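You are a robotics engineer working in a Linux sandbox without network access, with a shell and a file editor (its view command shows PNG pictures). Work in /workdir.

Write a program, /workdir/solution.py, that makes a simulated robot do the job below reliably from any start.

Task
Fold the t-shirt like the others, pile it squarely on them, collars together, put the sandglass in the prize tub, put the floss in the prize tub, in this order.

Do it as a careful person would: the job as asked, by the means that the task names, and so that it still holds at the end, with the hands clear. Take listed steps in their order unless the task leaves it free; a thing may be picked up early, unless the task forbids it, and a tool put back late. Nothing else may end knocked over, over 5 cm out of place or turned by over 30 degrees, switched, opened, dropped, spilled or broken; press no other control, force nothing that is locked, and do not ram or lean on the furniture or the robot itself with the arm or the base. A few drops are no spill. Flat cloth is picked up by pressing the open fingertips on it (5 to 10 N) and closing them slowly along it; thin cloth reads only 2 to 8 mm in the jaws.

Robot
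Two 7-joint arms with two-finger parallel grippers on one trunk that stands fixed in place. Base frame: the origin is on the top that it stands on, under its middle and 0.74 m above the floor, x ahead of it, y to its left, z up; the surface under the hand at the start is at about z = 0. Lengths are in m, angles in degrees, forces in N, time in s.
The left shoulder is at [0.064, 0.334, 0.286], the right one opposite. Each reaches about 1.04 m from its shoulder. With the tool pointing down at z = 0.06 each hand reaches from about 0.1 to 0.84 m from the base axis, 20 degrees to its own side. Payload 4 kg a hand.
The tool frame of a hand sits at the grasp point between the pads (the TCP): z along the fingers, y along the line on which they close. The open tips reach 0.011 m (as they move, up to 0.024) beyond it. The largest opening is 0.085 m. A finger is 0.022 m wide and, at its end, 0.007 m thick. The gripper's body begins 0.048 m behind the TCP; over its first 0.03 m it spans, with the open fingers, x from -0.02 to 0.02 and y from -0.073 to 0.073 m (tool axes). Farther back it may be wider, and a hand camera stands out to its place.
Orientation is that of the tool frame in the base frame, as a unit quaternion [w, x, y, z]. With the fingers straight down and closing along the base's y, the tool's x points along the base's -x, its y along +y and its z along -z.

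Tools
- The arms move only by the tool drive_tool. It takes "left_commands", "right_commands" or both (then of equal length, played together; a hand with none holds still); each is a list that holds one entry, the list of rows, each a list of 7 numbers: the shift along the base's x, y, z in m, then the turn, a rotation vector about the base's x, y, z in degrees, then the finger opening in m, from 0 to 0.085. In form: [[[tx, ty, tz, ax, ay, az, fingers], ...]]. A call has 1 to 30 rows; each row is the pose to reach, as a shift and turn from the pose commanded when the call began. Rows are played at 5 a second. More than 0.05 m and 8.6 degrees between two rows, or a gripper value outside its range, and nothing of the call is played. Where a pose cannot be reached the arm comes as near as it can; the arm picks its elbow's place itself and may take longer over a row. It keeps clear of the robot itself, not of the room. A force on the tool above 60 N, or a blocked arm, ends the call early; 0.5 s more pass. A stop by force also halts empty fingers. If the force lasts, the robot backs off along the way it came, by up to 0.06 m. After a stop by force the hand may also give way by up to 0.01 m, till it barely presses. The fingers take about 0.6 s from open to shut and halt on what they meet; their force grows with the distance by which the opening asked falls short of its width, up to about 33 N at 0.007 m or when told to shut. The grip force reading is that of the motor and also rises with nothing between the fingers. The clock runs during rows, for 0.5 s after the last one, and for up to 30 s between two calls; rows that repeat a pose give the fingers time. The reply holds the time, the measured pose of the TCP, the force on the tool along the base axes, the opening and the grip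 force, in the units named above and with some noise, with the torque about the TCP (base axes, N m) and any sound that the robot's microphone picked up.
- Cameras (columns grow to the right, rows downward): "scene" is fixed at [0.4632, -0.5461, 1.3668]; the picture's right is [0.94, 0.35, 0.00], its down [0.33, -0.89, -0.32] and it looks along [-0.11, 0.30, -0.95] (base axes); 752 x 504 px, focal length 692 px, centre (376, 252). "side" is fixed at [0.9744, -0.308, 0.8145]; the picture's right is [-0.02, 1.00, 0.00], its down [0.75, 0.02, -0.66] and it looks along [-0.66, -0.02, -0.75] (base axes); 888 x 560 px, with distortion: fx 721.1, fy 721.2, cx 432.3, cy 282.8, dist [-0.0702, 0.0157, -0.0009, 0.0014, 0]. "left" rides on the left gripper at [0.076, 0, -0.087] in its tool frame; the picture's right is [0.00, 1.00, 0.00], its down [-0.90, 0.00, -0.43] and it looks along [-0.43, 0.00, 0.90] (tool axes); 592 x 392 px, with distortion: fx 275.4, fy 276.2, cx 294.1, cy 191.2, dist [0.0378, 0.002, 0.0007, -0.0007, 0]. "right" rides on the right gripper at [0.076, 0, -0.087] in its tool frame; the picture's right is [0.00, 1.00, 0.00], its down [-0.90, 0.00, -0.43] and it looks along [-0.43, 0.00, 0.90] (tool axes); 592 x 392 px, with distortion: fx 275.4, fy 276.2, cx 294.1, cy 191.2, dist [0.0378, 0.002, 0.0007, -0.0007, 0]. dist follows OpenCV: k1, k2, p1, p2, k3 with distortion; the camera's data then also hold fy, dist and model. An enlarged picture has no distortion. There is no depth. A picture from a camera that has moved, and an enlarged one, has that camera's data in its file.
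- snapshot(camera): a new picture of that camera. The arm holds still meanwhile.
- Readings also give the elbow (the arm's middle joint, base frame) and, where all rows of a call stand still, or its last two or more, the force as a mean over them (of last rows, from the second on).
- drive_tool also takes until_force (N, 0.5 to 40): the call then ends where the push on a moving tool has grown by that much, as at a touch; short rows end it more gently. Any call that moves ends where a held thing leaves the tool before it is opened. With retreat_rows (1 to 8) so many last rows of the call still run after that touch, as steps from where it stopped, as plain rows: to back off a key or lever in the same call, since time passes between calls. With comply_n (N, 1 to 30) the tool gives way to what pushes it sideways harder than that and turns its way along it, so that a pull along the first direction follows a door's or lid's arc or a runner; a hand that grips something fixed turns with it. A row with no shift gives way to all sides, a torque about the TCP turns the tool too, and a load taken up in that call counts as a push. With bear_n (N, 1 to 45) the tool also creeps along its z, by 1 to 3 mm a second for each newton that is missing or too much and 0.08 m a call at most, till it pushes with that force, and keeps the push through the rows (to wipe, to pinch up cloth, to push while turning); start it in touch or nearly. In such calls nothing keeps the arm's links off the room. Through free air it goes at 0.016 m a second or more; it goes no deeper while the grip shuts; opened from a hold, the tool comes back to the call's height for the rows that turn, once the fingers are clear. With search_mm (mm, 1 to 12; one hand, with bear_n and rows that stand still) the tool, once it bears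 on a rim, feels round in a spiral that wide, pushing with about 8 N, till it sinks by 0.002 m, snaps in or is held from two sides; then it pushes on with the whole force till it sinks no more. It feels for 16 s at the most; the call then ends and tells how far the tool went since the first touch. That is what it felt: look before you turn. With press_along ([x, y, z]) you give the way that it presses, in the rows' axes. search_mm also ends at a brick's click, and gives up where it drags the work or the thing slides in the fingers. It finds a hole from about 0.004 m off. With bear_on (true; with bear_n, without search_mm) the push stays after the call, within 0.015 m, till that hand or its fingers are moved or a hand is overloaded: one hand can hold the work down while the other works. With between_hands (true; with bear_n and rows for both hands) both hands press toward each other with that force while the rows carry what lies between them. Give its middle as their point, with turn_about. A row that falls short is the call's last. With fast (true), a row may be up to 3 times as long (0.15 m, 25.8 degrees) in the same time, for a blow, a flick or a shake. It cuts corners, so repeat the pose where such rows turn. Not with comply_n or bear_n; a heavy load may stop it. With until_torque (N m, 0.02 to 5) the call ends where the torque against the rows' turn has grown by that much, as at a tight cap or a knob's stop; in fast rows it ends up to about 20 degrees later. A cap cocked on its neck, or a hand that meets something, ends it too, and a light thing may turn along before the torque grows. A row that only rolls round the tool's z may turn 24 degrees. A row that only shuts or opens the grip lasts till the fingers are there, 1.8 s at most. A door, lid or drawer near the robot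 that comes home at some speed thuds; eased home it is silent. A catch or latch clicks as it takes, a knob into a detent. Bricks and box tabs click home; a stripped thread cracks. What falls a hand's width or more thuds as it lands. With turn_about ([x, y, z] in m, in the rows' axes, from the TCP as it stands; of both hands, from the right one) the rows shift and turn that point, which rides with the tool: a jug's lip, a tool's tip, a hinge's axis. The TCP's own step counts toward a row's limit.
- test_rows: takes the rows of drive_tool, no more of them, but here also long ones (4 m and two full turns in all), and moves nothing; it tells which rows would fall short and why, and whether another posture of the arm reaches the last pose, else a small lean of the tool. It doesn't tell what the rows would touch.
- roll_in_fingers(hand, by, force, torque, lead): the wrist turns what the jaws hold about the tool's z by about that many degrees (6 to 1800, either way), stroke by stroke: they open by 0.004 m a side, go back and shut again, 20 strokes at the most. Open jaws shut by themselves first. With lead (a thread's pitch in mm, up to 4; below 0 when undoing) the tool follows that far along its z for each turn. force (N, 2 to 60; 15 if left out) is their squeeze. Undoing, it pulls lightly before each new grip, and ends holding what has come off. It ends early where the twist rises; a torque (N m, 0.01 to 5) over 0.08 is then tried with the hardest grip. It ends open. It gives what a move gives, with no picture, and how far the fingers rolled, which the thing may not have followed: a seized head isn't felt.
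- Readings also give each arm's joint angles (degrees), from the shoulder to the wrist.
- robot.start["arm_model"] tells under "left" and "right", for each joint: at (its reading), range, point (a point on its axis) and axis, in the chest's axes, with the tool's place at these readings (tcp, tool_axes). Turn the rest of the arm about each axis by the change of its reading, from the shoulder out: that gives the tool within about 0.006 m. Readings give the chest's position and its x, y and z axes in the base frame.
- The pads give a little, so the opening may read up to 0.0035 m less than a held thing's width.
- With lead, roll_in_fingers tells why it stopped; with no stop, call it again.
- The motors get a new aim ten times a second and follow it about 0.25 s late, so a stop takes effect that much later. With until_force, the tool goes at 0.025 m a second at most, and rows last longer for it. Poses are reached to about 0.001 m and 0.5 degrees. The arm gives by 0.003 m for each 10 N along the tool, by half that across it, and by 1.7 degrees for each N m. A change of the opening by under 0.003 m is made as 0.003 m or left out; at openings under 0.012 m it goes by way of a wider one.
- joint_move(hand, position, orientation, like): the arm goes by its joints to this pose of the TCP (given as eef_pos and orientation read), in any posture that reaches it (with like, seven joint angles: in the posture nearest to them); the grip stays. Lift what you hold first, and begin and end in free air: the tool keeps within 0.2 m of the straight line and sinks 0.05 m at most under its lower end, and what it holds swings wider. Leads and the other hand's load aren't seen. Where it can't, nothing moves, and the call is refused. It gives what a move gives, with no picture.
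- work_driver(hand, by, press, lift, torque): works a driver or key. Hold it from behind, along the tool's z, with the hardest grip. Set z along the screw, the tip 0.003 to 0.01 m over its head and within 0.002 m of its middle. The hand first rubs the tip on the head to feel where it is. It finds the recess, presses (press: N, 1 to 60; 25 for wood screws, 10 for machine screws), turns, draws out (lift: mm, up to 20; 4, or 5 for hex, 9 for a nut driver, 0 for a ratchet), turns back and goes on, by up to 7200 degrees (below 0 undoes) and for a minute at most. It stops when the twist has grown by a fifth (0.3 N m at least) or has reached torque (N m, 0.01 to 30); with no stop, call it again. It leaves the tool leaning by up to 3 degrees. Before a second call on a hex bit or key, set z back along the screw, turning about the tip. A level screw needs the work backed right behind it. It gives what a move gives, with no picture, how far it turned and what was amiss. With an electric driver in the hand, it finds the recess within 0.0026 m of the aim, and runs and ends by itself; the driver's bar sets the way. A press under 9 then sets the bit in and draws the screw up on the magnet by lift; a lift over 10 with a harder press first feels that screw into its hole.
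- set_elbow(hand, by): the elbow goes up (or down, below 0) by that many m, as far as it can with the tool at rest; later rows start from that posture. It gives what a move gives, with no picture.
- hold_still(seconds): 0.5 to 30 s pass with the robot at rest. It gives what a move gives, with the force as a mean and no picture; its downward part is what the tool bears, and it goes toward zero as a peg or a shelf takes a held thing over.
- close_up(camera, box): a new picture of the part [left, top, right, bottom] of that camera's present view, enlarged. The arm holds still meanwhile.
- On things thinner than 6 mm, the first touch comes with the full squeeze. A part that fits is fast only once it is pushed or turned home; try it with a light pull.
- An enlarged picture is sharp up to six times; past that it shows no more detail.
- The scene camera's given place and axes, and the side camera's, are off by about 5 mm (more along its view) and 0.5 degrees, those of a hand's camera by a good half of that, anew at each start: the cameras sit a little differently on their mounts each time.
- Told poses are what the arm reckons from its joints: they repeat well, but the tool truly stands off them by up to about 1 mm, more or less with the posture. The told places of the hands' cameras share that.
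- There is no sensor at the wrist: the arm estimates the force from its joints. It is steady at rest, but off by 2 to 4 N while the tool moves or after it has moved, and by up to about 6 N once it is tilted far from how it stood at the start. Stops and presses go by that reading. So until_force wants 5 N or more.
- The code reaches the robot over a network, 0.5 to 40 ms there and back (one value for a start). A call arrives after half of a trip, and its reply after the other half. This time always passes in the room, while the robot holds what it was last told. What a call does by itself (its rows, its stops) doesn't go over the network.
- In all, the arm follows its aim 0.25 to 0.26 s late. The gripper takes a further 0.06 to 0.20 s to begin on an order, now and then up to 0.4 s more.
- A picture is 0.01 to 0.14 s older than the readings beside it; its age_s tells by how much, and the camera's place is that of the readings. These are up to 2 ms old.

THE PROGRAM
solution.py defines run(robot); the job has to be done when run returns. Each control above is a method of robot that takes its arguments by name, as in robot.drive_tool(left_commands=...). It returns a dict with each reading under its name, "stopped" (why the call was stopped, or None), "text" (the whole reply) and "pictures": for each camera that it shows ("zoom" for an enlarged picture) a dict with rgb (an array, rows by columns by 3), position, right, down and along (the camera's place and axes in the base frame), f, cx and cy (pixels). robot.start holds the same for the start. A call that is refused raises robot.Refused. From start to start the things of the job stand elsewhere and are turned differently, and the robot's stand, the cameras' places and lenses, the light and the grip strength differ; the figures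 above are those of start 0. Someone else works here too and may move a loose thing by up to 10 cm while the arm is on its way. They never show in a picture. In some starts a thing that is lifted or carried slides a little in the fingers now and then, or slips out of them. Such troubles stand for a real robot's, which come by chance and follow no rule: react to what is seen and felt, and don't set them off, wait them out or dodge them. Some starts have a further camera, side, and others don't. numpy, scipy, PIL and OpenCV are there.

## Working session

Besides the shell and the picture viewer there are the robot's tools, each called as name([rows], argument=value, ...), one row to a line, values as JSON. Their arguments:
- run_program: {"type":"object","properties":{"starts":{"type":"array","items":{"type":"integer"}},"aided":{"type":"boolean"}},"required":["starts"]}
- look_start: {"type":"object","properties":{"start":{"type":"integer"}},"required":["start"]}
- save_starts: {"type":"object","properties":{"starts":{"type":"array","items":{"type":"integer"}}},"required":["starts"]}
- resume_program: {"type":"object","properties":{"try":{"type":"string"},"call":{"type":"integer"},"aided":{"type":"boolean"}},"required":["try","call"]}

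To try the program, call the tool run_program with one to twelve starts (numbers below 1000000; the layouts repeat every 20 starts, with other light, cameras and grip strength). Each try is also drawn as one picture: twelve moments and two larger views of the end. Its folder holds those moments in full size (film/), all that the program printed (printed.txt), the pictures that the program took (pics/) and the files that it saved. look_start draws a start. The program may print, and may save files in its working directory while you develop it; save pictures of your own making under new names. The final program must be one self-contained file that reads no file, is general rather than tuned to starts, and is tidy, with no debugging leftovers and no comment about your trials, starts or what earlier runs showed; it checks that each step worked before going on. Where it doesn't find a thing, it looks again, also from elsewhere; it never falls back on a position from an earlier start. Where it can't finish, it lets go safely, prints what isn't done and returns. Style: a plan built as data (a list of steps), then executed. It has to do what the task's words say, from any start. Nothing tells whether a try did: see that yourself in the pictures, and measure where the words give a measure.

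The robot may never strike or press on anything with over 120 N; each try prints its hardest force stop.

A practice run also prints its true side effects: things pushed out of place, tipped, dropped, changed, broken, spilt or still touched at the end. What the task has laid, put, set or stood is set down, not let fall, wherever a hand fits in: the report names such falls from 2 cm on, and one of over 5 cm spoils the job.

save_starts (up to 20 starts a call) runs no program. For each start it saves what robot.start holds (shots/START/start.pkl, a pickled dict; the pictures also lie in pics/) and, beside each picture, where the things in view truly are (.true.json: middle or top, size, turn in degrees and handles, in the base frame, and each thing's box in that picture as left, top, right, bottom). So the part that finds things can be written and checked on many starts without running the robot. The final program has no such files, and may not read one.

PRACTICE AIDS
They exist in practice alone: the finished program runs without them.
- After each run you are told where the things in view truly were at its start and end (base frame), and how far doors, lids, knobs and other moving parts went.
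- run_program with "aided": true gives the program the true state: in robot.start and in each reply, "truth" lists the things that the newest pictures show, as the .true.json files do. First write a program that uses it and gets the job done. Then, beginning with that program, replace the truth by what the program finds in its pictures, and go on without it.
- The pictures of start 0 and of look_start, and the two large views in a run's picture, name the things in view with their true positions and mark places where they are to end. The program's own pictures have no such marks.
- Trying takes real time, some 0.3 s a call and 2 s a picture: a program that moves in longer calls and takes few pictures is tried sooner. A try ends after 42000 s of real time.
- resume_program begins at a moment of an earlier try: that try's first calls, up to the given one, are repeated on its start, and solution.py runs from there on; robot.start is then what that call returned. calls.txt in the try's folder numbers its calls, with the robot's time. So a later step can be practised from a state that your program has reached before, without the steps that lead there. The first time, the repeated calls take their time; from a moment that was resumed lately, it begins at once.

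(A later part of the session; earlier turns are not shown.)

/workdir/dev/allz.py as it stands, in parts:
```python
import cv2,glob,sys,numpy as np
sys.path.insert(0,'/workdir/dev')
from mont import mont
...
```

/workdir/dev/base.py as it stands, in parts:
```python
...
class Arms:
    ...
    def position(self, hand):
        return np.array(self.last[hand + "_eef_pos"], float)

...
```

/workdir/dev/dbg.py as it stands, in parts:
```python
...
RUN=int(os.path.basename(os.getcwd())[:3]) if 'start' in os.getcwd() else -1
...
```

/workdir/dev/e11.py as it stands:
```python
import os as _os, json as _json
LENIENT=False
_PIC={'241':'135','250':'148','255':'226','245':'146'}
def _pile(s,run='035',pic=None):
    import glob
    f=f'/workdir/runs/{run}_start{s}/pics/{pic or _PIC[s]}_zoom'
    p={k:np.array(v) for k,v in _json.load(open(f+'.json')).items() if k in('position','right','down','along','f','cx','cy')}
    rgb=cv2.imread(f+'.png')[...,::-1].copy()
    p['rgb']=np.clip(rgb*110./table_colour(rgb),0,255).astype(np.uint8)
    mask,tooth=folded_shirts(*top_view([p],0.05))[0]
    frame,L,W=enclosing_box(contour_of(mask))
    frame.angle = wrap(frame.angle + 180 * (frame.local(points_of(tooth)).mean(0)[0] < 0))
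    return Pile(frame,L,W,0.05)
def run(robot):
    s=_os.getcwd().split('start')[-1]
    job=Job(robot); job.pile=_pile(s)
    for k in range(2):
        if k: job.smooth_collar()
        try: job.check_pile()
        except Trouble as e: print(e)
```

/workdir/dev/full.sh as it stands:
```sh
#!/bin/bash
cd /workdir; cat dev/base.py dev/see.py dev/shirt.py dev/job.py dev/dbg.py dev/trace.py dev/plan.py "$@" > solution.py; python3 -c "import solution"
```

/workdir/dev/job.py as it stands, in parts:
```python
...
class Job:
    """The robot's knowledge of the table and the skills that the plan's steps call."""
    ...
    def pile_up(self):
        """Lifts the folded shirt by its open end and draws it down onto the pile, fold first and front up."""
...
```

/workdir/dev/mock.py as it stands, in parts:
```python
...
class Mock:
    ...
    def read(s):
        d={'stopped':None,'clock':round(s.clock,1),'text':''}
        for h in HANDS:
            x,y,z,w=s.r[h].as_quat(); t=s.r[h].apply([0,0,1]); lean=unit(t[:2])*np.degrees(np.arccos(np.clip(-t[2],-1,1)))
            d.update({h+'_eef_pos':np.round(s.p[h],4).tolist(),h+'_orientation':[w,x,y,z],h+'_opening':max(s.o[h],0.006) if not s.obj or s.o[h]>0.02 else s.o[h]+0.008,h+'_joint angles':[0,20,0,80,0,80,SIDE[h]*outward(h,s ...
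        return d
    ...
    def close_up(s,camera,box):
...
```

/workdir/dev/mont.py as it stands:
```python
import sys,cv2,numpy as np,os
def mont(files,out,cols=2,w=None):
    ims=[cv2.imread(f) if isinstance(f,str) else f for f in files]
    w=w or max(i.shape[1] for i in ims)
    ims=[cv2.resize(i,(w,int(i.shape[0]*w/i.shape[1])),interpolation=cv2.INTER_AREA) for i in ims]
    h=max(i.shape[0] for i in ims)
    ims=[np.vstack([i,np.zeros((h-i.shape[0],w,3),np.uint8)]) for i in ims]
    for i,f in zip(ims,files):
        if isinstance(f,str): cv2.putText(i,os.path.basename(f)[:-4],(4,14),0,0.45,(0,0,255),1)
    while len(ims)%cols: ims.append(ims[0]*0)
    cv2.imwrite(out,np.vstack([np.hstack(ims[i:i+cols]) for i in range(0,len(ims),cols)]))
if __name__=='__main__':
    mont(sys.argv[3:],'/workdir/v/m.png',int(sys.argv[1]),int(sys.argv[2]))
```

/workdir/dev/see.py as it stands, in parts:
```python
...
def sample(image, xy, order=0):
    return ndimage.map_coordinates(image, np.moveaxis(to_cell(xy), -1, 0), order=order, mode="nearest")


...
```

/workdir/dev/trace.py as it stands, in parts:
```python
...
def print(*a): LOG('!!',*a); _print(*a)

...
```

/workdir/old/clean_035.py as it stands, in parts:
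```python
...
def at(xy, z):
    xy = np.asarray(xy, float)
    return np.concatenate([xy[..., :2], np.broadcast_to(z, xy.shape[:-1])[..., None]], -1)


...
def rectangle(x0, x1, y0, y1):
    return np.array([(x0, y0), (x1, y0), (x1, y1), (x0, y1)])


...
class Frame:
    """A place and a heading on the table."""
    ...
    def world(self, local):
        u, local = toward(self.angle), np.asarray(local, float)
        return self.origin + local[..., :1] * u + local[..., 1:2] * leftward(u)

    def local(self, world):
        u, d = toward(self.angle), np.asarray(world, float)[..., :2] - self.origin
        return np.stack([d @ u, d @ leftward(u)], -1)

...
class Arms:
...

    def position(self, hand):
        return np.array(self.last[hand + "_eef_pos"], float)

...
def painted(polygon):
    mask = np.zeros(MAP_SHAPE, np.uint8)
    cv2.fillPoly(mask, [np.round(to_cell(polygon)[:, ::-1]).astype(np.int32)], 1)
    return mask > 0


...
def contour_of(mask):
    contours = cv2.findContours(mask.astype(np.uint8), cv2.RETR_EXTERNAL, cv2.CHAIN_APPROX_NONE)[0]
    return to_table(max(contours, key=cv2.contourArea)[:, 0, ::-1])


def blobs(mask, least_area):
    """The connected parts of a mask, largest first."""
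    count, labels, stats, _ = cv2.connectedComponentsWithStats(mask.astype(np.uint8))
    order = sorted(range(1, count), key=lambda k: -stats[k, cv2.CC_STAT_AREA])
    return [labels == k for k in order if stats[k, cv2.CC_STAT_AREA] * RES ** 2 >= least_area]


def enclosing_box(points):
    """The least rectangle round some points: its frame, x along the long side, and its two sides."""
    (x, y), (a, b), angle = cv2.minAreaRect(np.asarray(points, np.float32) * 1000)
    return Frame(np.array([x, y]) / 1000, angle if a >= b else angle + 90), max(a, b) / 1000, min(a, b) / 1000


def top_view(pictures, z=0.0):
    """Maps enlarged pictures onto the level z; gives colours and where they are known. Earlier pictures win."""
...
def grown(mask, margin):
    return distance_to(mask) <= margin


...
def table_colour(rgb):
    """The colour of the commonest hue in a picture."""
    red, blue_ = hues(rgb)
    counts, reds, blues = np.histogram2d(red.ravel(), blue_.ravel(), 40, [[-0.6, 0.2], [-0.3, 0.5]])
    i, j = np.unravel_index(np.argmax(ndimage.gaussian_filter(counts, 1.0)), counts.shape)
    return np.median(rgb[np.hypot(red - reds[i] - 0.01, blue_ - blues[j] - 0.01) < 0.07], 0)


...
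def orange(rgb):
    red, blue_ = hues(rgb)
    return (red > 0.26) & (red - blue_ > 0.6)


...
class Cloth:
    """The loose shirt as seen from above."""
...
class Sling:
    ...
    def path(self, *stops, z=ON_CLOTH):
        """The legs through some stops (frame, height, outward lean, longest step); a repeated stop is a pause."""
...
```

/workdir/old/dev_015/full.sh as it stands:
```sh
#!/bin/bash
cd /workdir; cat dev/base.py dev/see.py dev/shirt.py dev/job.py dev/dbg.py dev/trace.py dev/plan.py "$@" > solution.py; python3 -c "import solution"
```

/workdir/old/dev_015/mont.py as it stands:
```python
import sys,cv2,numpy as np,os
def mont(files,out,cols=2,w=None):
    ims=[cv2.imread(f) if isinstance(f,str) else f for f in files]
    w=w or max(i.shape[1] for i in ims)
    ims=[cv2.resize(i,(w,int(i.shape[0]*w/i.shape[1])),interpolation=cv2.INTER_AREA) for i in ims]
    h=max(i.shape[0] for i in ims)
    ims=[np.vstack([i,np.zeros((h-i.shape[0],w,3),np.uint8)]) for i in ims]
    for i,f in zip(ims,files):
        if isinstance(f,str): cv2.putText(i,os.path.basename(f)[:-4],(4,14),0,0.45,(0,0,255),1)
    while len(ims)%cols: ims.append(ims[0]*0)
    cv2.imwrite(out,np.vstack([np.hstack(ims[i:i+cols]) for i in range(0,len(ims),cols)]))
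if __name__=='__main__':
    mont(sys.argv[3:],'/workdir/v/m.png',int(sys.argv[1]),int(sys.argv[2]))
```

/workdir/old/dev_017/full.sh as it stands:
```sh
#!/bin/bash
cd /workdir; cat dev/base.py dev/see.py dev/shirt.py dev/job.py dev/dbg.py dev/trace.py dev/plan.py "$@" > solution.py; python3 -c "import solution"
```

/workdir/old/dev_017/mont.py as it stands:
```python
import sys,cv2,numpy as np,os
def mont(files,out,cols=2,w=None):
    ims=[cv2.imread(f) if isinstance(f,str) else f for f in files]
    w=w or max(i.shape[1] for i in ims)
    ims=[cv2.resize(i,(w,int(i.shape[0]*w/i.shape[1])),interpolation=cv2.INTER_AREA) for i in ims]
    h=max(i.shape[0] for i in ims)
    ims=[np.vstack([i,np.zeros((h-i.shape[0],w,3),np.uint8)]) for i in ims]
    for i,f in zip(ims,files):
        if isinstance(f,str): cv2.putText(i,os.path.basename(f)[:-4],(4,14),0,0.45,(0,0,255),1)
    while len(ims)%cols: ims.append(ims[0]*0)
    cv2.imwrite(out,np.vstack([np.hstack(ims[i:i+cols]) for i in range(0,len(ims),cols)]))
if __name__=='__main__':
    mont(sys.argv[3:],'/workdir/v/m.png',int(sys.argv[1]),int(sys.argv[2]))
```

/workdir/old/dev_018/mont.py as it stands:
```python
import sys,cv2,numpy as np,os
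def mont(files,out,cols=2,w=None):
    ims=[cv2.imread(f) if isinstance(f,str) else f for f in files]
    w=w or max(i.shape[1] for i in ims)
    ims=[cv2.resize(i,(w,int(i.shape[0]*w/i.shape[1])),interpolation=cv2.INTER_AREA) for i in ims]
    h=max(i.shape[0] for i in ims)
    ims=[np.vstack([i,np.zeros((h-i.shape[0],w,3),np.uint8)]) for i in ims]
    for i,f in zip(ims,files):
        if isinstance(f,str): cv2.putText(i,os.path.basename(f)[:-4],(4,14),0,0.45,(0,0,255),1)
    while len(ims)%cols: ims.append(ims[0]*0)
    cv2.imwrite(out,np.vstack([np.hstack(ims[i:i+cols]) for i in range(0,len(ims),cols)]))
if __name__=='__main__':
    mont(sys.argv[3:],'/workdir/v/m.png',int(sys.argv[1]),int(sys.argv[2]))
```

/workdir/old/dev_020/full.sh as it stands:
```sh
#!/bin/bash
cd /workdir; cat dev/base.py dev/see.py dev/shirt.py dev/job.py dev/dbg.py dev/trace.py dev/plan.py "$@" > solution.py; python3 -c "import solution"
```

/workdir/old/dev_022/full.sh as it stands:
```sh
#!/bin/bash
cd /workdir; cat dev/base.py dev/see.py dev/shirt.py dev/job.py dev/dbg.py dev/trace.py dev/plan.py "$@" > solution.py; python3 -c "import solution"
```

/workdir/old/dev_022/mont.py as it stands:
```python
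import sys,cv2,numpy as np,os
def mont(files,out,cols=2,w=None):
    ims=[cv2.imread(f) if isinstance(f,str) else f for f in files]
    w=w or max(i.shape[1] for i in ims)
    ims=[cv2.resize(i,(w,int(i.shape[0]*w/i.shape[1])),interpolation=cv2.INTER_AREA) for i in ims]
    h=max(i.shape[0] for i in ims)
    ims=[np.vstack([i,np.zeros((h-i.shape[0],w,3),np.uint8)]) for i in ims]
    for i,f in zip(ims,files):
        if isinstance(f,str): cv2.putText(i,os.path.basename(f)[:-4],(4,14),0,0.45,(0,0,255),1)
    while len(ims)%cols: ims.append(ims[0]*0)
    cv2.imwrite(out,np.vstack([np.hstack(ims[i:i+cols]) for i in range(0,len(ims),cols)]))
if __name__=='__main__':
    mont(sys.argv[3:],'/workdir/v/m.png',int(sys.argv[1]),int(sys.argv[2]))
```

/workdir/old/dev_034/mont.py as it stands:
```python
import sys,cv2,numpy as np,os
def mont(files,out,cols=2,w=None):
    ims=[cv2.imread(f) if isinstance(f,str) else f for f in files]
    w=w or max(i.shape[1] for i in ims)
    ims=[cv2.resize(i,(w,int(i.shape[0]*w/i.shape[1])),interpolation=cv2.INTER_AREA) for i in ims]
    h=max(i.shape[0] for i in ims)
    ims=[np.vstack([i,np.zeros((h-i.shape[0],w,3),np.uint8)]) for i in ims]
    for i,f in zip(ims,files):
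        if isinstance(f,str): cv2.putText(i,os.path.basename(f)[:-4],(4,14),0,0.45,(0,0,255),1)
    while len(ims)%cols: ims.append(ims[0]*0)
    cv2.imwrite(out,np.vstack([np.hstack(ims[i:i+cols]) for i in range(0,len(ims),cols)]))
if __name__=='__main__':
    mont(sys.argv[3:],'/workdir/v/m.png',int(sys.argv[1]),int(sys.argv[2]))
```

View /workdir/v/m.png

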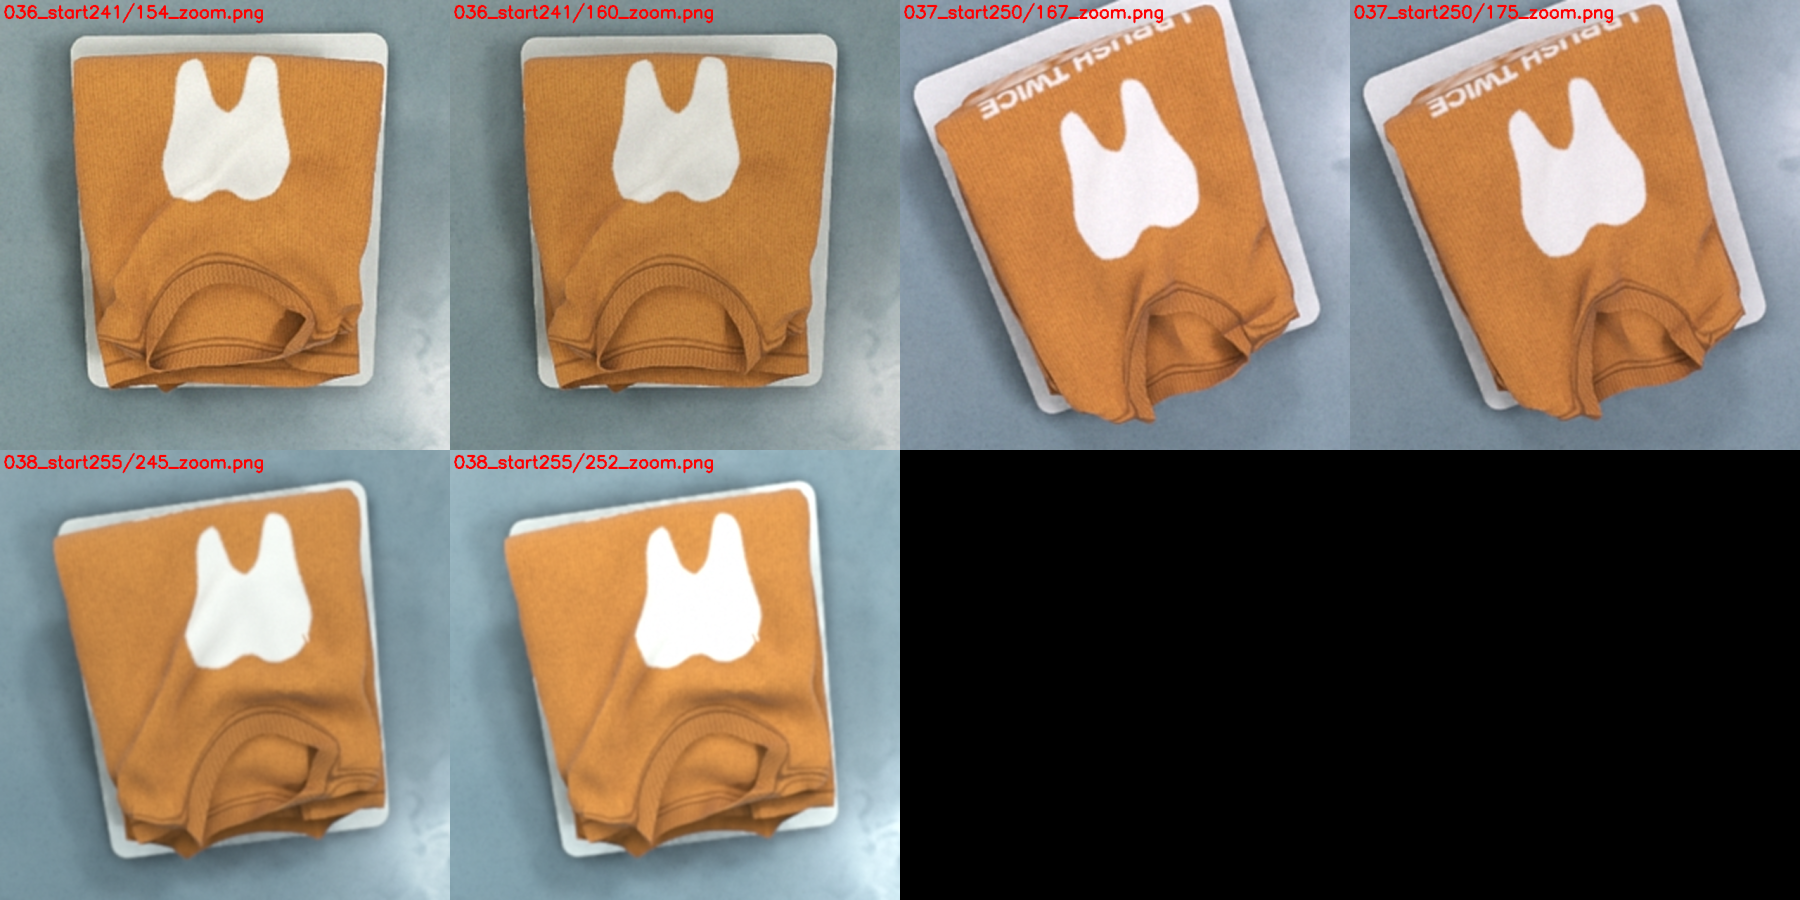

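```bash
cd /workdir && cat > dev/meas.py <<'E'
# usage: meas.py RUN  start:pile_x,pile_y,turn,board_x,board_y ...   draws the true pile rectangle on the top view
import sys,glob,json,cv2,numpy as np,importlib.util
sp=importlib.util.spec_from_file_location('S','/workdir/old/clean_035.py'); S=importlib.util.module_from_spec(sp); sys.modules['S']=S; sp.loader.exec_module(S)
sys.path.insert(0,'/workdir/dev')
from mont import mont
def load(f,gain=None):
    p={k:np.array(v) for k,v in json.load(open(f[:-4]+'.json')).items()}
    rgb=cv2.imread(f)[...,::-1].copy()
    gain=110./S.table_colour(rgb) if gain is None else gain
    p['rgb']=np.clip(rgb*gain,0,255).astype(np.uint8); return p,gain
ims=[]
for arg in sys.argv[2:]:
    s,v=arg.split(':'); x,y,t,bx,by=map(float,v.split(','))
    fs=sorted(glob.glob(f'/workdir/runs/{sys.argv[1]}_start{s}/pics/*zoom.png'))
    gain=load(fs[0])[1]
    near=[f for f in fs if np.hypot(*(np.array(json.load(open(f[:-4]+'.json'))['position'][:2])-(bx,by)))<0.07]
    pre,post=(load(f,gain)[0] for f in near[-2:])
    rgb,seen=S.top_view([pre],0.01)
    zone=S.painted(S.Frame(np.array([bx,by]),t-90).world(S.rectangle(-.15,.15,-.135,.135)))
    g=cv2.GaussianBlur(rgb,(0,0),1).astype(float)
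    o=S.orange(rgb)&zone
    ring=S.grown(o,0.012)&~S.grown(o,0.004); lv=np.percentile(g[ring][:,0],70)
    m=((g[...,0]>0.85*lv)|o)&zone
    m=cv2.morphologyEx(m.astype(np.uint8),cv2.MORPH_CLOSE,np.ones((15,15),np.uint8))>0
    fr,L,W=S.enclosing_box(S.contour_of(m)); bias=fr.origin-(bx,by)
    ok=abs(L-0.262)<0.012 and abs(W-0.222)<0.012
    if not ok: bias=np.zeros(2)
    F=S.Frame(np.array([x,y])+bias,t-90)
    rgb,seen=S.top_view([post],0.06)
    c=S.Cloth(S.blobs(S.orange(rgb)&zone,0.015)[0],rgb); l=F.local(c.contour)
    print(s,'board %.3f %.3f'%(L,W),ok,'bias',np.round(bias,4),'beyond pile edges (mm): collar %.0f fold %.0f right %.0f left %.0f'%tuple(1000*np.array([-l[:,0].min()-.1145,l[:,0].max()-.1145,-l[:,1].min()-.0945,l[:,1].max()-.0945])))
    a,b=np.meshgrid(np.linspace(.15,-.15,600),np.linspace(.15,-.15,600),indexing='ij')
    P=S.at(F.world(np.stack([a,b],-1)),0.06)-post['position']; d=P@post['along']
    im=cv2.remap(post['rgb'][...,::-1].copy(),np.float32(P@post['right']/d*post['f']+post['cx']),np.float32(P@post['down']/d*post['f']+post['cy']),cv2.INTER_CUBIC)
    for mg,col in((0,(255,0,0)),(.025,(0,160,0)),(-.025,(0,160,0))):
        cv2.rectangle(im,(int(300-2000*(.0945+mg)),int(300-2000*(.1145+mg))),(int(300+2000*(.0945+mg)),int(300+2000*(.1145+mg))),col,1)
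    cv2.putText(im,s,(5,18),0,0.7,(0,0,255),2); ims.append(im)
mont(ims,'/workdir/v/m.png',4,480)
E
python3 dev/meas.py 035 240:0.439,0.368,122,0.451,0.372 241:0.517,0.477,93,0.536,0.472 242:0.513,0.338,102,0.527,0.338 243:0.442,0.32,122,0.453,0.321 244:0.426,0.329,81,0.436,0.323 245:0.47,0.421,89,0.481,0.416 247:0.502,0.402,81,0.511,0.396 249:0.482,0.304,82,0.492,0.298 250:0.462,0.38,65,0.484,0.365 253:0.408,0.405,122,0.42,0.408 255:0.518,0.422,99,0.538,0.42 257:0.486,0.512,107,0.498,0.512
```

```text
240 board 0.251 0.216 True bias [-0.0041 -0.0003] beyond pile edges (mm): collar -11 fold 0 right -2 left -6
241 board 0.273 0.251 False bias [0. 0.] beyond pile edges (mm): collar -13 fold 1 right 5 left 3
242 board 0.277 0.246 False bias [0. 0.] beyond pile edges (mm): collar -11 fold 3 right 0 left -3
243 board 0.272 0.246 False bias [0. 0.] beyond pile edges (mm): collar -9 fold 4 right 5 left 7
244 board 0.249 0.219 False bias [0. 0.] beyond pile edges (mm): collar -10 fold 0 right 2 left -8
245 board 0.248 0.218 False bias [0. 0.] beyond pile edges (mm): collar -14 fold 8 right 7 left -5
247 board 0.247 0.217 False bias [0. 0.] beyond pile edges (mm): collar -11 fold 3 right 2 left 2
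249 board 0.247 0.217 False bias [0. 0.] beyond pile edges (mm): collar -2 fold -3 right 1 left -2
250 board 0.254 0.217 True bias [-0.0038  0.0002] beyond pile edges (mm): collar -15 fold 8 right -1 left 1
253 board 0.274 0.244 False bias [0. 0.] beyond pile edges (mm): collar -10 fold 5 right 16 left -13
255 board 0.256 0.219 True bias [-0.0033  0.0015] beyond pile edges (mm): collar -13 fold 4 right 8 left -9
257 board 0.273 0.247 False bias [0. 0.] beyond pile edges (mm): collar -11 fold 3 right 7 left -3
```

View /workdir/v/m.png

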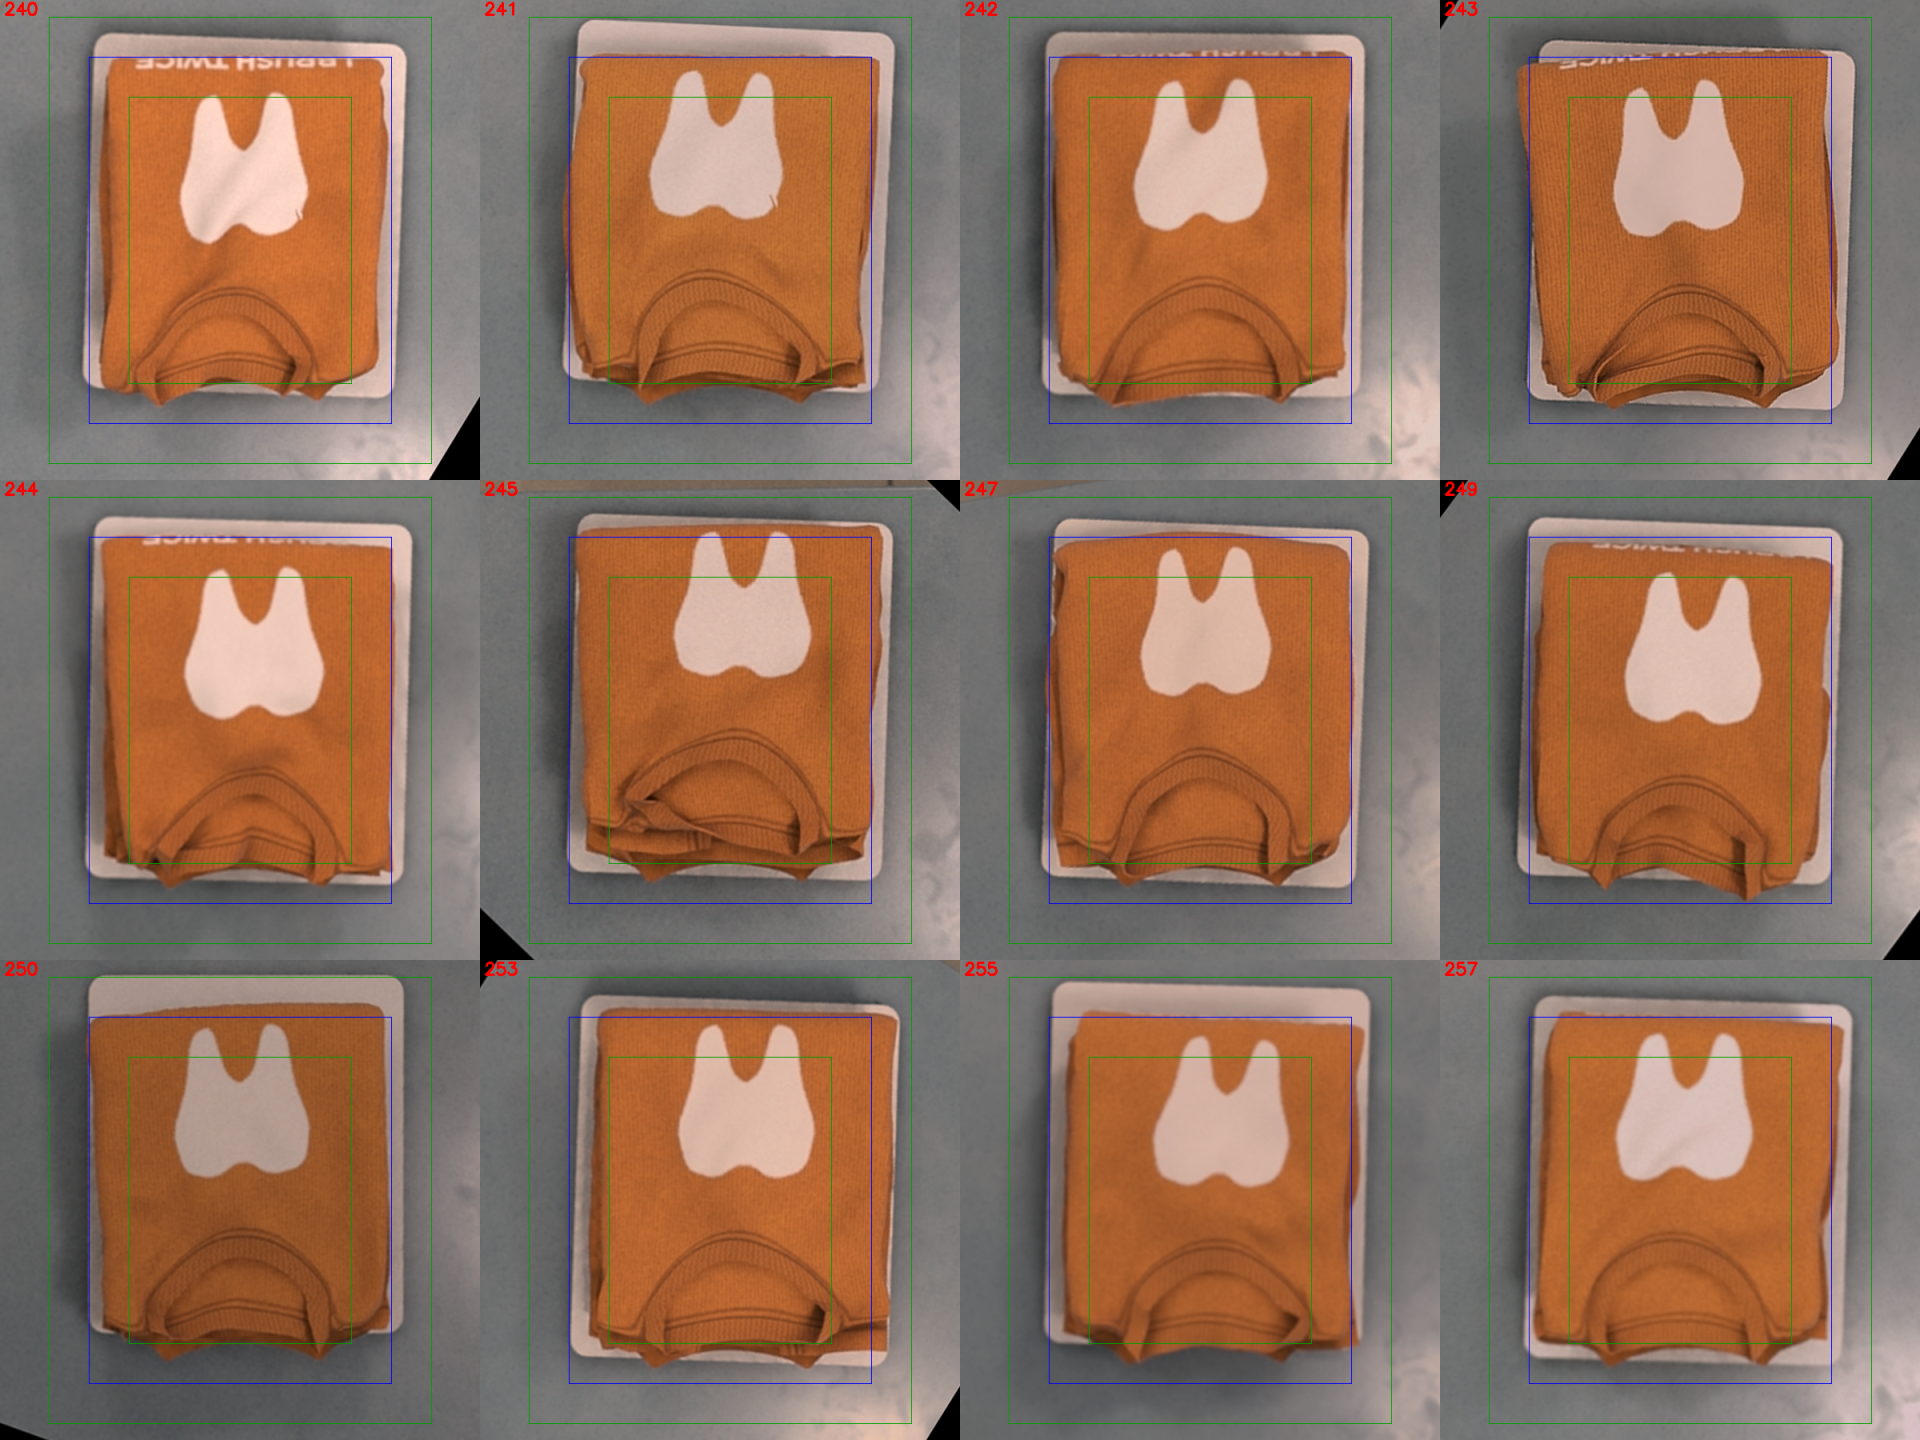

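```bash
cd /workdir && for d in runs/022_* runs/025_*; do echo "$(basename $d) $(grep neat $d/log.txt | tail -2 | awk '{printf "| a %s %s len %.3f tooth %s %s ", $3,$4,$4-$3,$13,$14}') $(grep held $d/log.txt | grep ',' | tail -1)"; done; python3 - <<'E'
import json,glob
f=sorted(glob.glob('/workdir/shots/4/pics/*true.json')+glob.glob('/workdir/shots/*/pics/*side*true.json'))
for g in f[:6]:
    d=json.load(open(g)); d=d if isinstance(d,list) else d.get('things',d)
    for t in d:
        if 'fold' in str(t) or 'board' in str(t): print(g[-30:],t)
E
```

```text
022_start160 | a -0.107 0.116 len 0.223 tooth 0.000 0.000 | a -0.115 0.105 len 0.220 tooth 0.039 -0.003    held [0.01, 0.0072]
022_start161 | a -0.109 0.123 len 0.232 tooth 0.000 0.000 | a -0.114 0.107 len 0.221 tooth 0.032 0.008    held [0.0096, 0.0072]
022_start163 | a -0.111 0.122 len 0.233 tooth 0.000 0.000 | a -0.128 0.102 len 0.230 tooth 0.023 -0.008    held [0.0095, 0.0087]
022_start164 | a -0.108 0.120 len 0.228 tooth 0.000 0.000 | a -0.122 0.099 len 0.221 tooth 0.025 -0.001    held [0.0084, 0.0084]
022_start165 | a -0.110 0.121 len 0.231 tooth 0.000 0.000 | a -0.116 0.106 len 0.222 tooth 0.046 0.001    held [0.0084, 0.0068]
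022_start167 | a -0.106 0.115 len 0.221 tooth 0.000 0.000 | a -0.114 0.104 len 0.218 tooth 0.042 -0.007    held [0.0083, 0.0073]
022_start169 | a -0.109 0.120 len 0.229 tooth 0.000 0.000 | a -0.115 0.111 len 0.226 tooth 0.035 0.003    held [0.0096, 0.0084]
022_start170    held [0.0023, 0.0032]
022_start171 | a -0.112 0.127 len 0.239 tooth 0.000 0.000 | a -0.122 0.106 len 0.228 tooth 0.029 -0.003    held [0.007, 0.007]
022_start173 | a -0.111 0.125 len 0.236 tooth 0.000 0.000 | a -0.118 0.107 len 0.225 tooth 0.034 -0.013    held [0.0088, 0.0084]
022_start177 | a -0.110 0.123 len 0.233 tooth 0.000 0.000 | a -0.128 0.101 len 0.229 tooth 0.030 -0.008    held [0.0075, 0.0068]
022_start190 | a -0.108 0.119 len 0.227 tooth 0.000 0.000 | a -0.116 0.106 len 0.222 tooth 0.041 0.004    held [0.0085, 0.0081]
025_start182 | a -0.107 0.119 len 0.226 tooth 0.000 0.000 | a -0.115 0.103 len 0.218 tooth 0.032 0.005    held [0.0082, 0.0074]
025_start184 | a -0.105 0.117 len 0.222 tooth 0.000 0.000 | a -0.116 0.107 len 0.223 tooth 0.038 -0.009    held [0.0084, 0.0077]
025_start186 | a -0.111 0.123 len 0.234 tooth 0.000 0.000 | a -0.125 0.106 len 0.231 tooth 0.029 -0.007    held [0.0088, 0.0085]
025_start187 | a -0.110 0.121 len 0.231 tooth 0.000 0.000 | a -0.121 0.103 len 0.224 tooth 0.031 -0.007    held [0.0084, 0.0072]
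025_start188 | a -0.108 0.116 len 0.224 tooth 0.000 0.000 | a -0.111 0.105 len 0.216 tooth 0.039 0.010    held [0.008, 0.0072]
025_start195 | a -0.109 0.120 len 0.229 tooth 0.000 0.000 | a -0.115 0.102 len 0.217 tooth 0.034 0.002    held [0.0081, 0.0077]
025_start196 | a -0.111 0.127 len 0.238 tooth 0.000 0.000 | a -0.114 0.101 len 0.215 tooth 0.022 -0.000    held [0.0101, 0.0092]
025_start197 | a -0.106 0.114 len 0.220 tooth 0.000 0.000 | a -0.112 0.117 len 0.229 tooth 0.057 -0.007    held [0.0044, 0.0032]
025_start199 | a -0.110 0.119 len 0.229 tooth 0.000 0.000 | a -0.113 0.103 len 0.216 tooth 0.039 -0.004    held [0.0081, 0.0065]
025_start207 | a -0.110 0.123 len 0.233 tooth 0.000 0.000 | a -0.128 0.099 len 0.227 tooth 0.026 -0.007    held [0.0097, 0.0072]
025_start210 | a -0.107 0.117 len 0.224 tooth 0.000 0.000 | a -0.112 0.108 len 0.220 tooth 0.040 0.007    held [0.0097, 0.0076]
025_start230 | a -0.108 0.120 len 0.228 tooth 0.000 0.000 | a -0.121 0.105 len 0.226 tooth 0.033 0.008    held [0.0084, 0.0079]
```

```bash
cd /workdir && find shots start0 -name '*true.json' | head -5; grep -l folded $(find shots -name '*true.json') | head -3; python3 - <<'E'
import json,glob
seen=set()
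for g in sorted(glob.glob('/workdir/shots/**/*true.json',recursive=True)):
    d=json.load(open(g))
    d=d if isinstance(d,list) else [v for v in d.values() if isinstance(v,list)][0]
    s=g.split('/')[3]
    L=[t for t in d if 'fold' in str(t) or 'board' in str(t)]
    if L and s not in seen and len(seen)<4:
        seen.add(s)
        for t in L: print(g[9:],t)
E
```

```text
shots/3/pics/000_side.true.json
shots/3/pics/000_scene.true.json
shots/3/pics/000_right.true.json
shots/3/pics/000_left.true.json
shots/8/pics/000_side.true.json
shots/9/pics/000_side.true.json
shots/9/pics/000_scene.true.json
shots/9/pics/000_right.true.json
shots/2/pics/000_left.true.json {'name': 'folded orange t-shirt', 'centre': [0.524, 0.34, 0.041], 'size': [0.189, 0.229, 0.021], 'yaw': 102.0, 'tilt': 0, 'foot_top_z': [0.031, 0.052], 'box': [521, 9, 608, 203]}
shots/9/pics/000_left.true.json {'name': 'folded orange t-shirt', 'centre': [0.49, 0.302, 0.041], 'size': [0.189, 0.229, 0.021], 'yaw': 82.0, 'tilt': 0, 'foot_top_z': [0.031, 0.052], 'box': [470, -19, 610, 173]}
shots/9/pics/000_left.true.json {'name': 'folded orange t-shirt', 'centre': [0.492, 0.304, 0.02], 'size': [0.189, 0.229, 0.021], 'yaw': 79.0, 'tilt': 0, 'foot_top_z': [0.008, 0.032], 'box': [453, -16, 570, 173]}
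shots/9/pics/000_left.true.json {'name': 'white pile board', 'centre': [0.492, 0.298, 0.005], 'size': [0.22, 0.25, 0.01], 'yaw': 80.0, 'tilt': 0, 'foot_top_z': [0.0, 0.01], 'box': [427, -18, 591, 181]}
```

```bash
cd /workdir && python3 - <<'E'
s=open('dev/meas.py').read()
s=s.replace("ok=abs(L-0.262)<0.012 and abs(W-0.222)<0.012","ok=abs(L-0.25)<0.007 and abs(W-0.22)<0.007")
s=s.replace("""    m=((g[...,0]>0.85*lv)|o)&zone
    m=cv2.morphologyEx(m.astype(np.uint8),cv2.MORPH_CLOSE,np.ones((15,15),np.uint8))>0
    fr,L,W=S.enclosing_box(S.contour_of(m)); bias=fr.origin-(bx,by)
""","""    B=S.Frame(np.array([bx,by]),t-92); L,W=.25,.22; G=np.log(g[...,0]+4)
    pi,po=(np.array([(sg*(.125+e),u*.22) for sg in(1,-1) for u in np.linspace(-.4,.4,30)]+[(u*.25,sg*(.11+e)) for sg in(1,-1) for u in np.linspace(-.4,.4,30)]) for e in(-.003,.001))
    def sc(d):
        f=S.Frame(B.origin+d[:2],B.angle+d[2]); return np.clip(S.sample(G,f.world(pi),1)-S.sample(G,f.world(po),1),0,1).mean()
    bias=max((np.array([i,j,k]) for i in np.arange(-.01,.0101,.001) for j in np.arange(-.01,.0101,.001) for k in(-1,0,1,2)),key=sc)[:2]
    r2,_=S.top_view([pre],0.04); l=S.Frame(B.origin+bias,t-90).local(S.contour_of(S.orange(r2)&zone))
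    print('   pile before, from board middle: a %.3f %.3f b %.3f %.3f'%(l[:,0].min(),l[:,0].max(),l[:,1].min(),l[:,1].max()),'true after',np.round(S.Frame(B.origin,t-90).local((x,y)),3))
""")
open('dev/meas.py','w').write(s)
E
python3 dev/meas.py 035 240:0.439,0.368,122,0.451,0.372 241:0.517,0.477,93,0.536,0.472 242:0.513,0.338,102,0.527,0.338 243:0.442,0.32,122,0.453,0.321 244:0.426,0.329,81,0.436,0.323 245:0.47,0.421,89,0.481,0.416 247:0.502,0.402,81,0.511,0.396 249:0.482,0.304,82,0.492,0.298 250:0.462,0.38,65,0.484,0.365 253:0.408,0.405,122,0.42,0.408 255:0.518,0.422,99,0.538,0.42 257:0.486,0.512,107,0.498,0.512
```

```text
   pile before, from board middle: a -0.110 0.109 b -0.087 0.093 true after [-0.012  0.003]
240 board 0.250 0.220 True bias [-0.002  0.001] beyond pile edges (mm): collar -9 fold -2 right -2 left -6
   pile before, from board middle: a -0.123 0.101 b -0.087 0.096 true after [-0.019  0.006]
241 board 0.250 0.220 True bias [ 0.004 -0.   ] beyond pile edges (mm): collar -9 fold -3 right 5 left 4
   pile before, from board middle: a -0.115 0.110 b -0.091 0.093 true after [-0.014  0.003]
242 board 0.250 0.220 True bias [0.003 0.002] beyond pile edges (mm): collar -8 fold -0 right 2 left -4
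   pile before, from board middle: a -0.113 0.110 b -0.089 0.094 true after [-0.01   0.005]
243 board 0.250 0.220 True bias [ 0.001 -0.002] beyond pile edges (mm): collar -9 fold 4 right 3 left 9
   pile before, from board middle: a -0.112 0.110 b -0.090 0.094 true after [-0.011  0.004]
244 board 0.250 0.220 True bias [ 0.001 -0.001] beyond pile edges (mm): collar -9 fold -1 right 1 left -7
   pile before, from board middle: a -0.111 0.109 b -0.088 0.094 true after [-0.011  0.005]
245 board 0.250 0.220 True bias [ 0.003 -0.002] beyond pile edges (mm): collar -11 fold 5 right 5 left -3
   pile before, from board middle: a -0.112 0.110 b -0.088 0.093 true after [-0.01   0.005]
247 board 0.250 0.220 True bias [0.001 0.001] beyond pile edges (mm): collar -10 fold 2 right 3 left 1
   pile before, from board middle: a -0.112 0.109 b -0.088 0.093 true after [-0.011  0.005]
249 board 0.250 0.220 True bias [0.002 0.004] beyond pile edges (mm): collar -1 fold -5 right 5 left -6
   pile before, from board middle: a -0.123 0.099 b -0.089 0.094 true after [-0.026  0.004]
250 board 0.250 0.220 True bias [-0.    -0.001] beyond pile edges (mm): collar -11 fold 4 right -1 left 1
   pile before, from board middle: a -0.114 0.110 b -0.090 0.094 true after [-0.012  0.004]
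253 board 0.250 0.220 True bias [ 0.003 -0.004] beyond pile edges (mm): collar -9 fold 5 right 11 left -8
   pile before, from board middle: a -0.124 0.100 b -0.088 0.096 true after [-0.019  0.005]
255 board 0.250 0.220 True bias [0.001 0.002] beyond pile edges (mm): collar -9 fold -1 right 7 left -8
   pile before, from board middle: a -0.113 0.110 b -0.089 0.094 true after [-0.011  0.004]
257 board 0.250 0.220 True bias [ 0.002 -0.002] beyond pile edges (mm): collar -10 fold 1 right 5 left -1
```

```bash
cd /workdir && sed -n 96,122p runs/035_start241/calls.txt | tr '\n' '|'; cat > dev/e12.py <<'E'
import os as _os, json as _json
exec(open('/workdir/dev/e11.py').read().split('def run')[0])
def _shot(robot,xyz,cam='side',half=0.17):
    p=_json.load(open(f'/workdir/runs/035_start{_os.getcwd().split("start")[-1]}/pics/000_{cam}.json'))
    d=np.array(xyz)-p['position']; z=d@p['along']; u=d@p['right']/z*p['f']+p['cx']; v=d@p['down']/z*p['f']+p['cy']; r=half/z*p['f']
    W,H=(888,560) if cam=='side' else (752,504)
    try: robot.close_up(camera=cam,box=[int(max(u-r,0)),int(max(v-.75*r,0)),int(min(u+r,W)),int(min(v+.75*r,H))])
    except robot.Refused as e: print(e)
def run(robot):
    s=_os.getcwd().split('start')[-1]
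    job=Job(robot); job.pile=_pile(s)
    job.shirt=Frame(np.array([0.3,0.0]),0.0); job.places['shirt']=np.array([0.55,0.0])
    for name in ('pinch','carry','release'):
        def g(*a,_f=getattr(job,name),**k):
            r=_f(*a,**k); m=(job.arms.position('left')+job.arms.position('right'))/2
            m[2]=max(m[2]-0.08,0.02); _shot(robot,m); _shot(robot,m,'scene'); return r
        setattr(job,name,g)
    try: job.pile_up()
    except Trouble as e: print(e)
E
dev/full.sh dev/e12.py
```

```text
96 178.2 s test_rows|97 179.3 s drive_tool|98 179.3 s close_up|99 179.7 s test_rows|100 182.9 s drive_tool|101 184.6 s set_elbow|102 186.7 s set_elbow|103 186.8 s test_rows|104 187.9 s drive_tool|105 190.4 s drive_tool|106 193.9 s drive_tool|107 196.1 s drive_tool|108 196.2 s test_rows|109 199.2 s drive_tool|110 200.8 s set_elbow|111 200.8 s close_up|112 200.9 s test_rows|113 203.3 s drive_tool|114 204.8 s set_elbow|115 204.8 s close_up|116 205.2 s test_rows|117 207.8 s drive_tool|118 209.7 s set_elbow|119 209.7 s test_rows|120 210.7 s drive_tool|121 213.4 s drive_tool|122 216.0 s drive_tool|
```

resume_program(try="035_start241", call=107)

```text
start 241: the program ran to its end; ended at 236 s after 31 calls; force stops 0; side effects: none; picture: runs/039_start241/film.png
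truly, at the start (base frame, m): orange t-shirt middle [0.467, 0.021, 0.032], its own corners (two of the hem, then the upper outer ends) [[0.546, 0.025, 0.001], [0.474, 0.017, 0.001], [0.418, 0.119, 0.001], [0.522, -0.056, 0.001]], the middle of its top edge [0.383, 0.043, 0.005], 21% lying open; sandglass middle [0.606, -0.323, 0.041], turned -90.0 degrees; prize tub top [0.454, -0.288, 0.006], turned 106.0 degrees; floss middle [0.605, -0.385, 0.027], turned -90.0 degrees; prize tub middle [0.454, -0.288, 0.019], turned 106.0 degrees; white gift tray middle [0.605, -0.357, 0.006], turned -90.0 degrees
truly, at the end (base frame, m): orange t-shirt middle [0.546, 0.476, 0.067], its own corners (two of the hem, then the upper outer ends) [[0.448, 0.44, 0.065], [0.441, 0.498, 0.058], [0.547, 0.443, 0.073], [0.558, 0.49, 0.061]], the middle of its top edge [0.443, 0.479, 0.067], 26% lying open; sandglass middle [0.606, -0.323, 0.041], turned -90.0 degrees; prize tub top [0.454, -0.288, 0.006], turned 106.0 degrees; floss middle [0.605, -0.385, 0.027], turned -90.0 degrees; prize tub middle [0.454, -0.288, 0.019], turned 106.0 degrees; white gift tray middle [0.605, -0.357, 0.006], turned -90.0 degrees; folded orange t-shirt middle [0.526, 0.476, 0.041], turned 92.0 degrees; folded orange t-shirt middle [0.528, 0.472, 0.02], turned 89.0 degrees; white pile board middle [0.536, 0.472, 0.005], turned 90.0 degrees; locker six door middle [0.244, 0.828, 0.367], turned to 0.0 degrees (shut 0.0, open 88.0)
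truly, parts that move: locker six door turns from 0 (shut) to 88 (open) degrees: 0 at the start, 0 to 0 on the way, 0 at the end; lab mailer left inner wall turns from 90 (shut) to 0 (open) degrees: 0 at the start, 0 to 0 on the way, 0 at the end
the front of the folded shirt is not smooth and straight
```

```bash
cd /workdir; grep -E 'neat|held|<pinch|<carry' runs/039_start241/log.txt | cut -c1-260; python3 dev/mont.py 4 480 $(ls runs/039_start241/pics/*zoom.png | tail -10)
```

```text
  neat a -0.106 0.113 b -0.097 0.095 edges -0.095 0.092 tooth 0.0000 0.000 0.000
  <pinch None real 1198 clk 214.7 None ('l', [0.6408, 0.0755, 0.0313], [0.2, -0.2, 6.7], 0.0072, [12, 68, -7, 47, -13, 75, -102]) ('r', [0.6426, -0.0656, 0.03], [0.0, -0.3, 7.8], 0.0065, [18, 70, 9, 42, -26, 81, -96]) 
  <carry None real 1264 clk 218.1 None ('l', [0.4646, 0.066, 0.323], [-1.3, -0.1, 0.6], 0.0068, [36, 24, 5, 73, -2, 84, -123]) ('r', [0.471, -0.0659, 0.3226], [0.3, 1.2, -0.1], 0.0061, [46, 25, 22, 72, -9, 84, -114]) 
  <carry None real 1391 clk 224.7 None ('l', [0.4703, 0.5374, 0.0887], [0.5, 0.3, 6.4], 0.0072, [-22, 31, 6, 113, -8, 26, -58]) ('r', [0.4739, 0.3972, 0.0868], [1.3, -0.5, 5.1], 0.0061, [68, 67, 24, 44, -29, 43, -136]) 
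  held [0.0072, 0.0061]
  neat a -0.113 0.108 b -0.096 0.098 edges -0.091 0.094 tooth 0.0000 0.000 0.000
```

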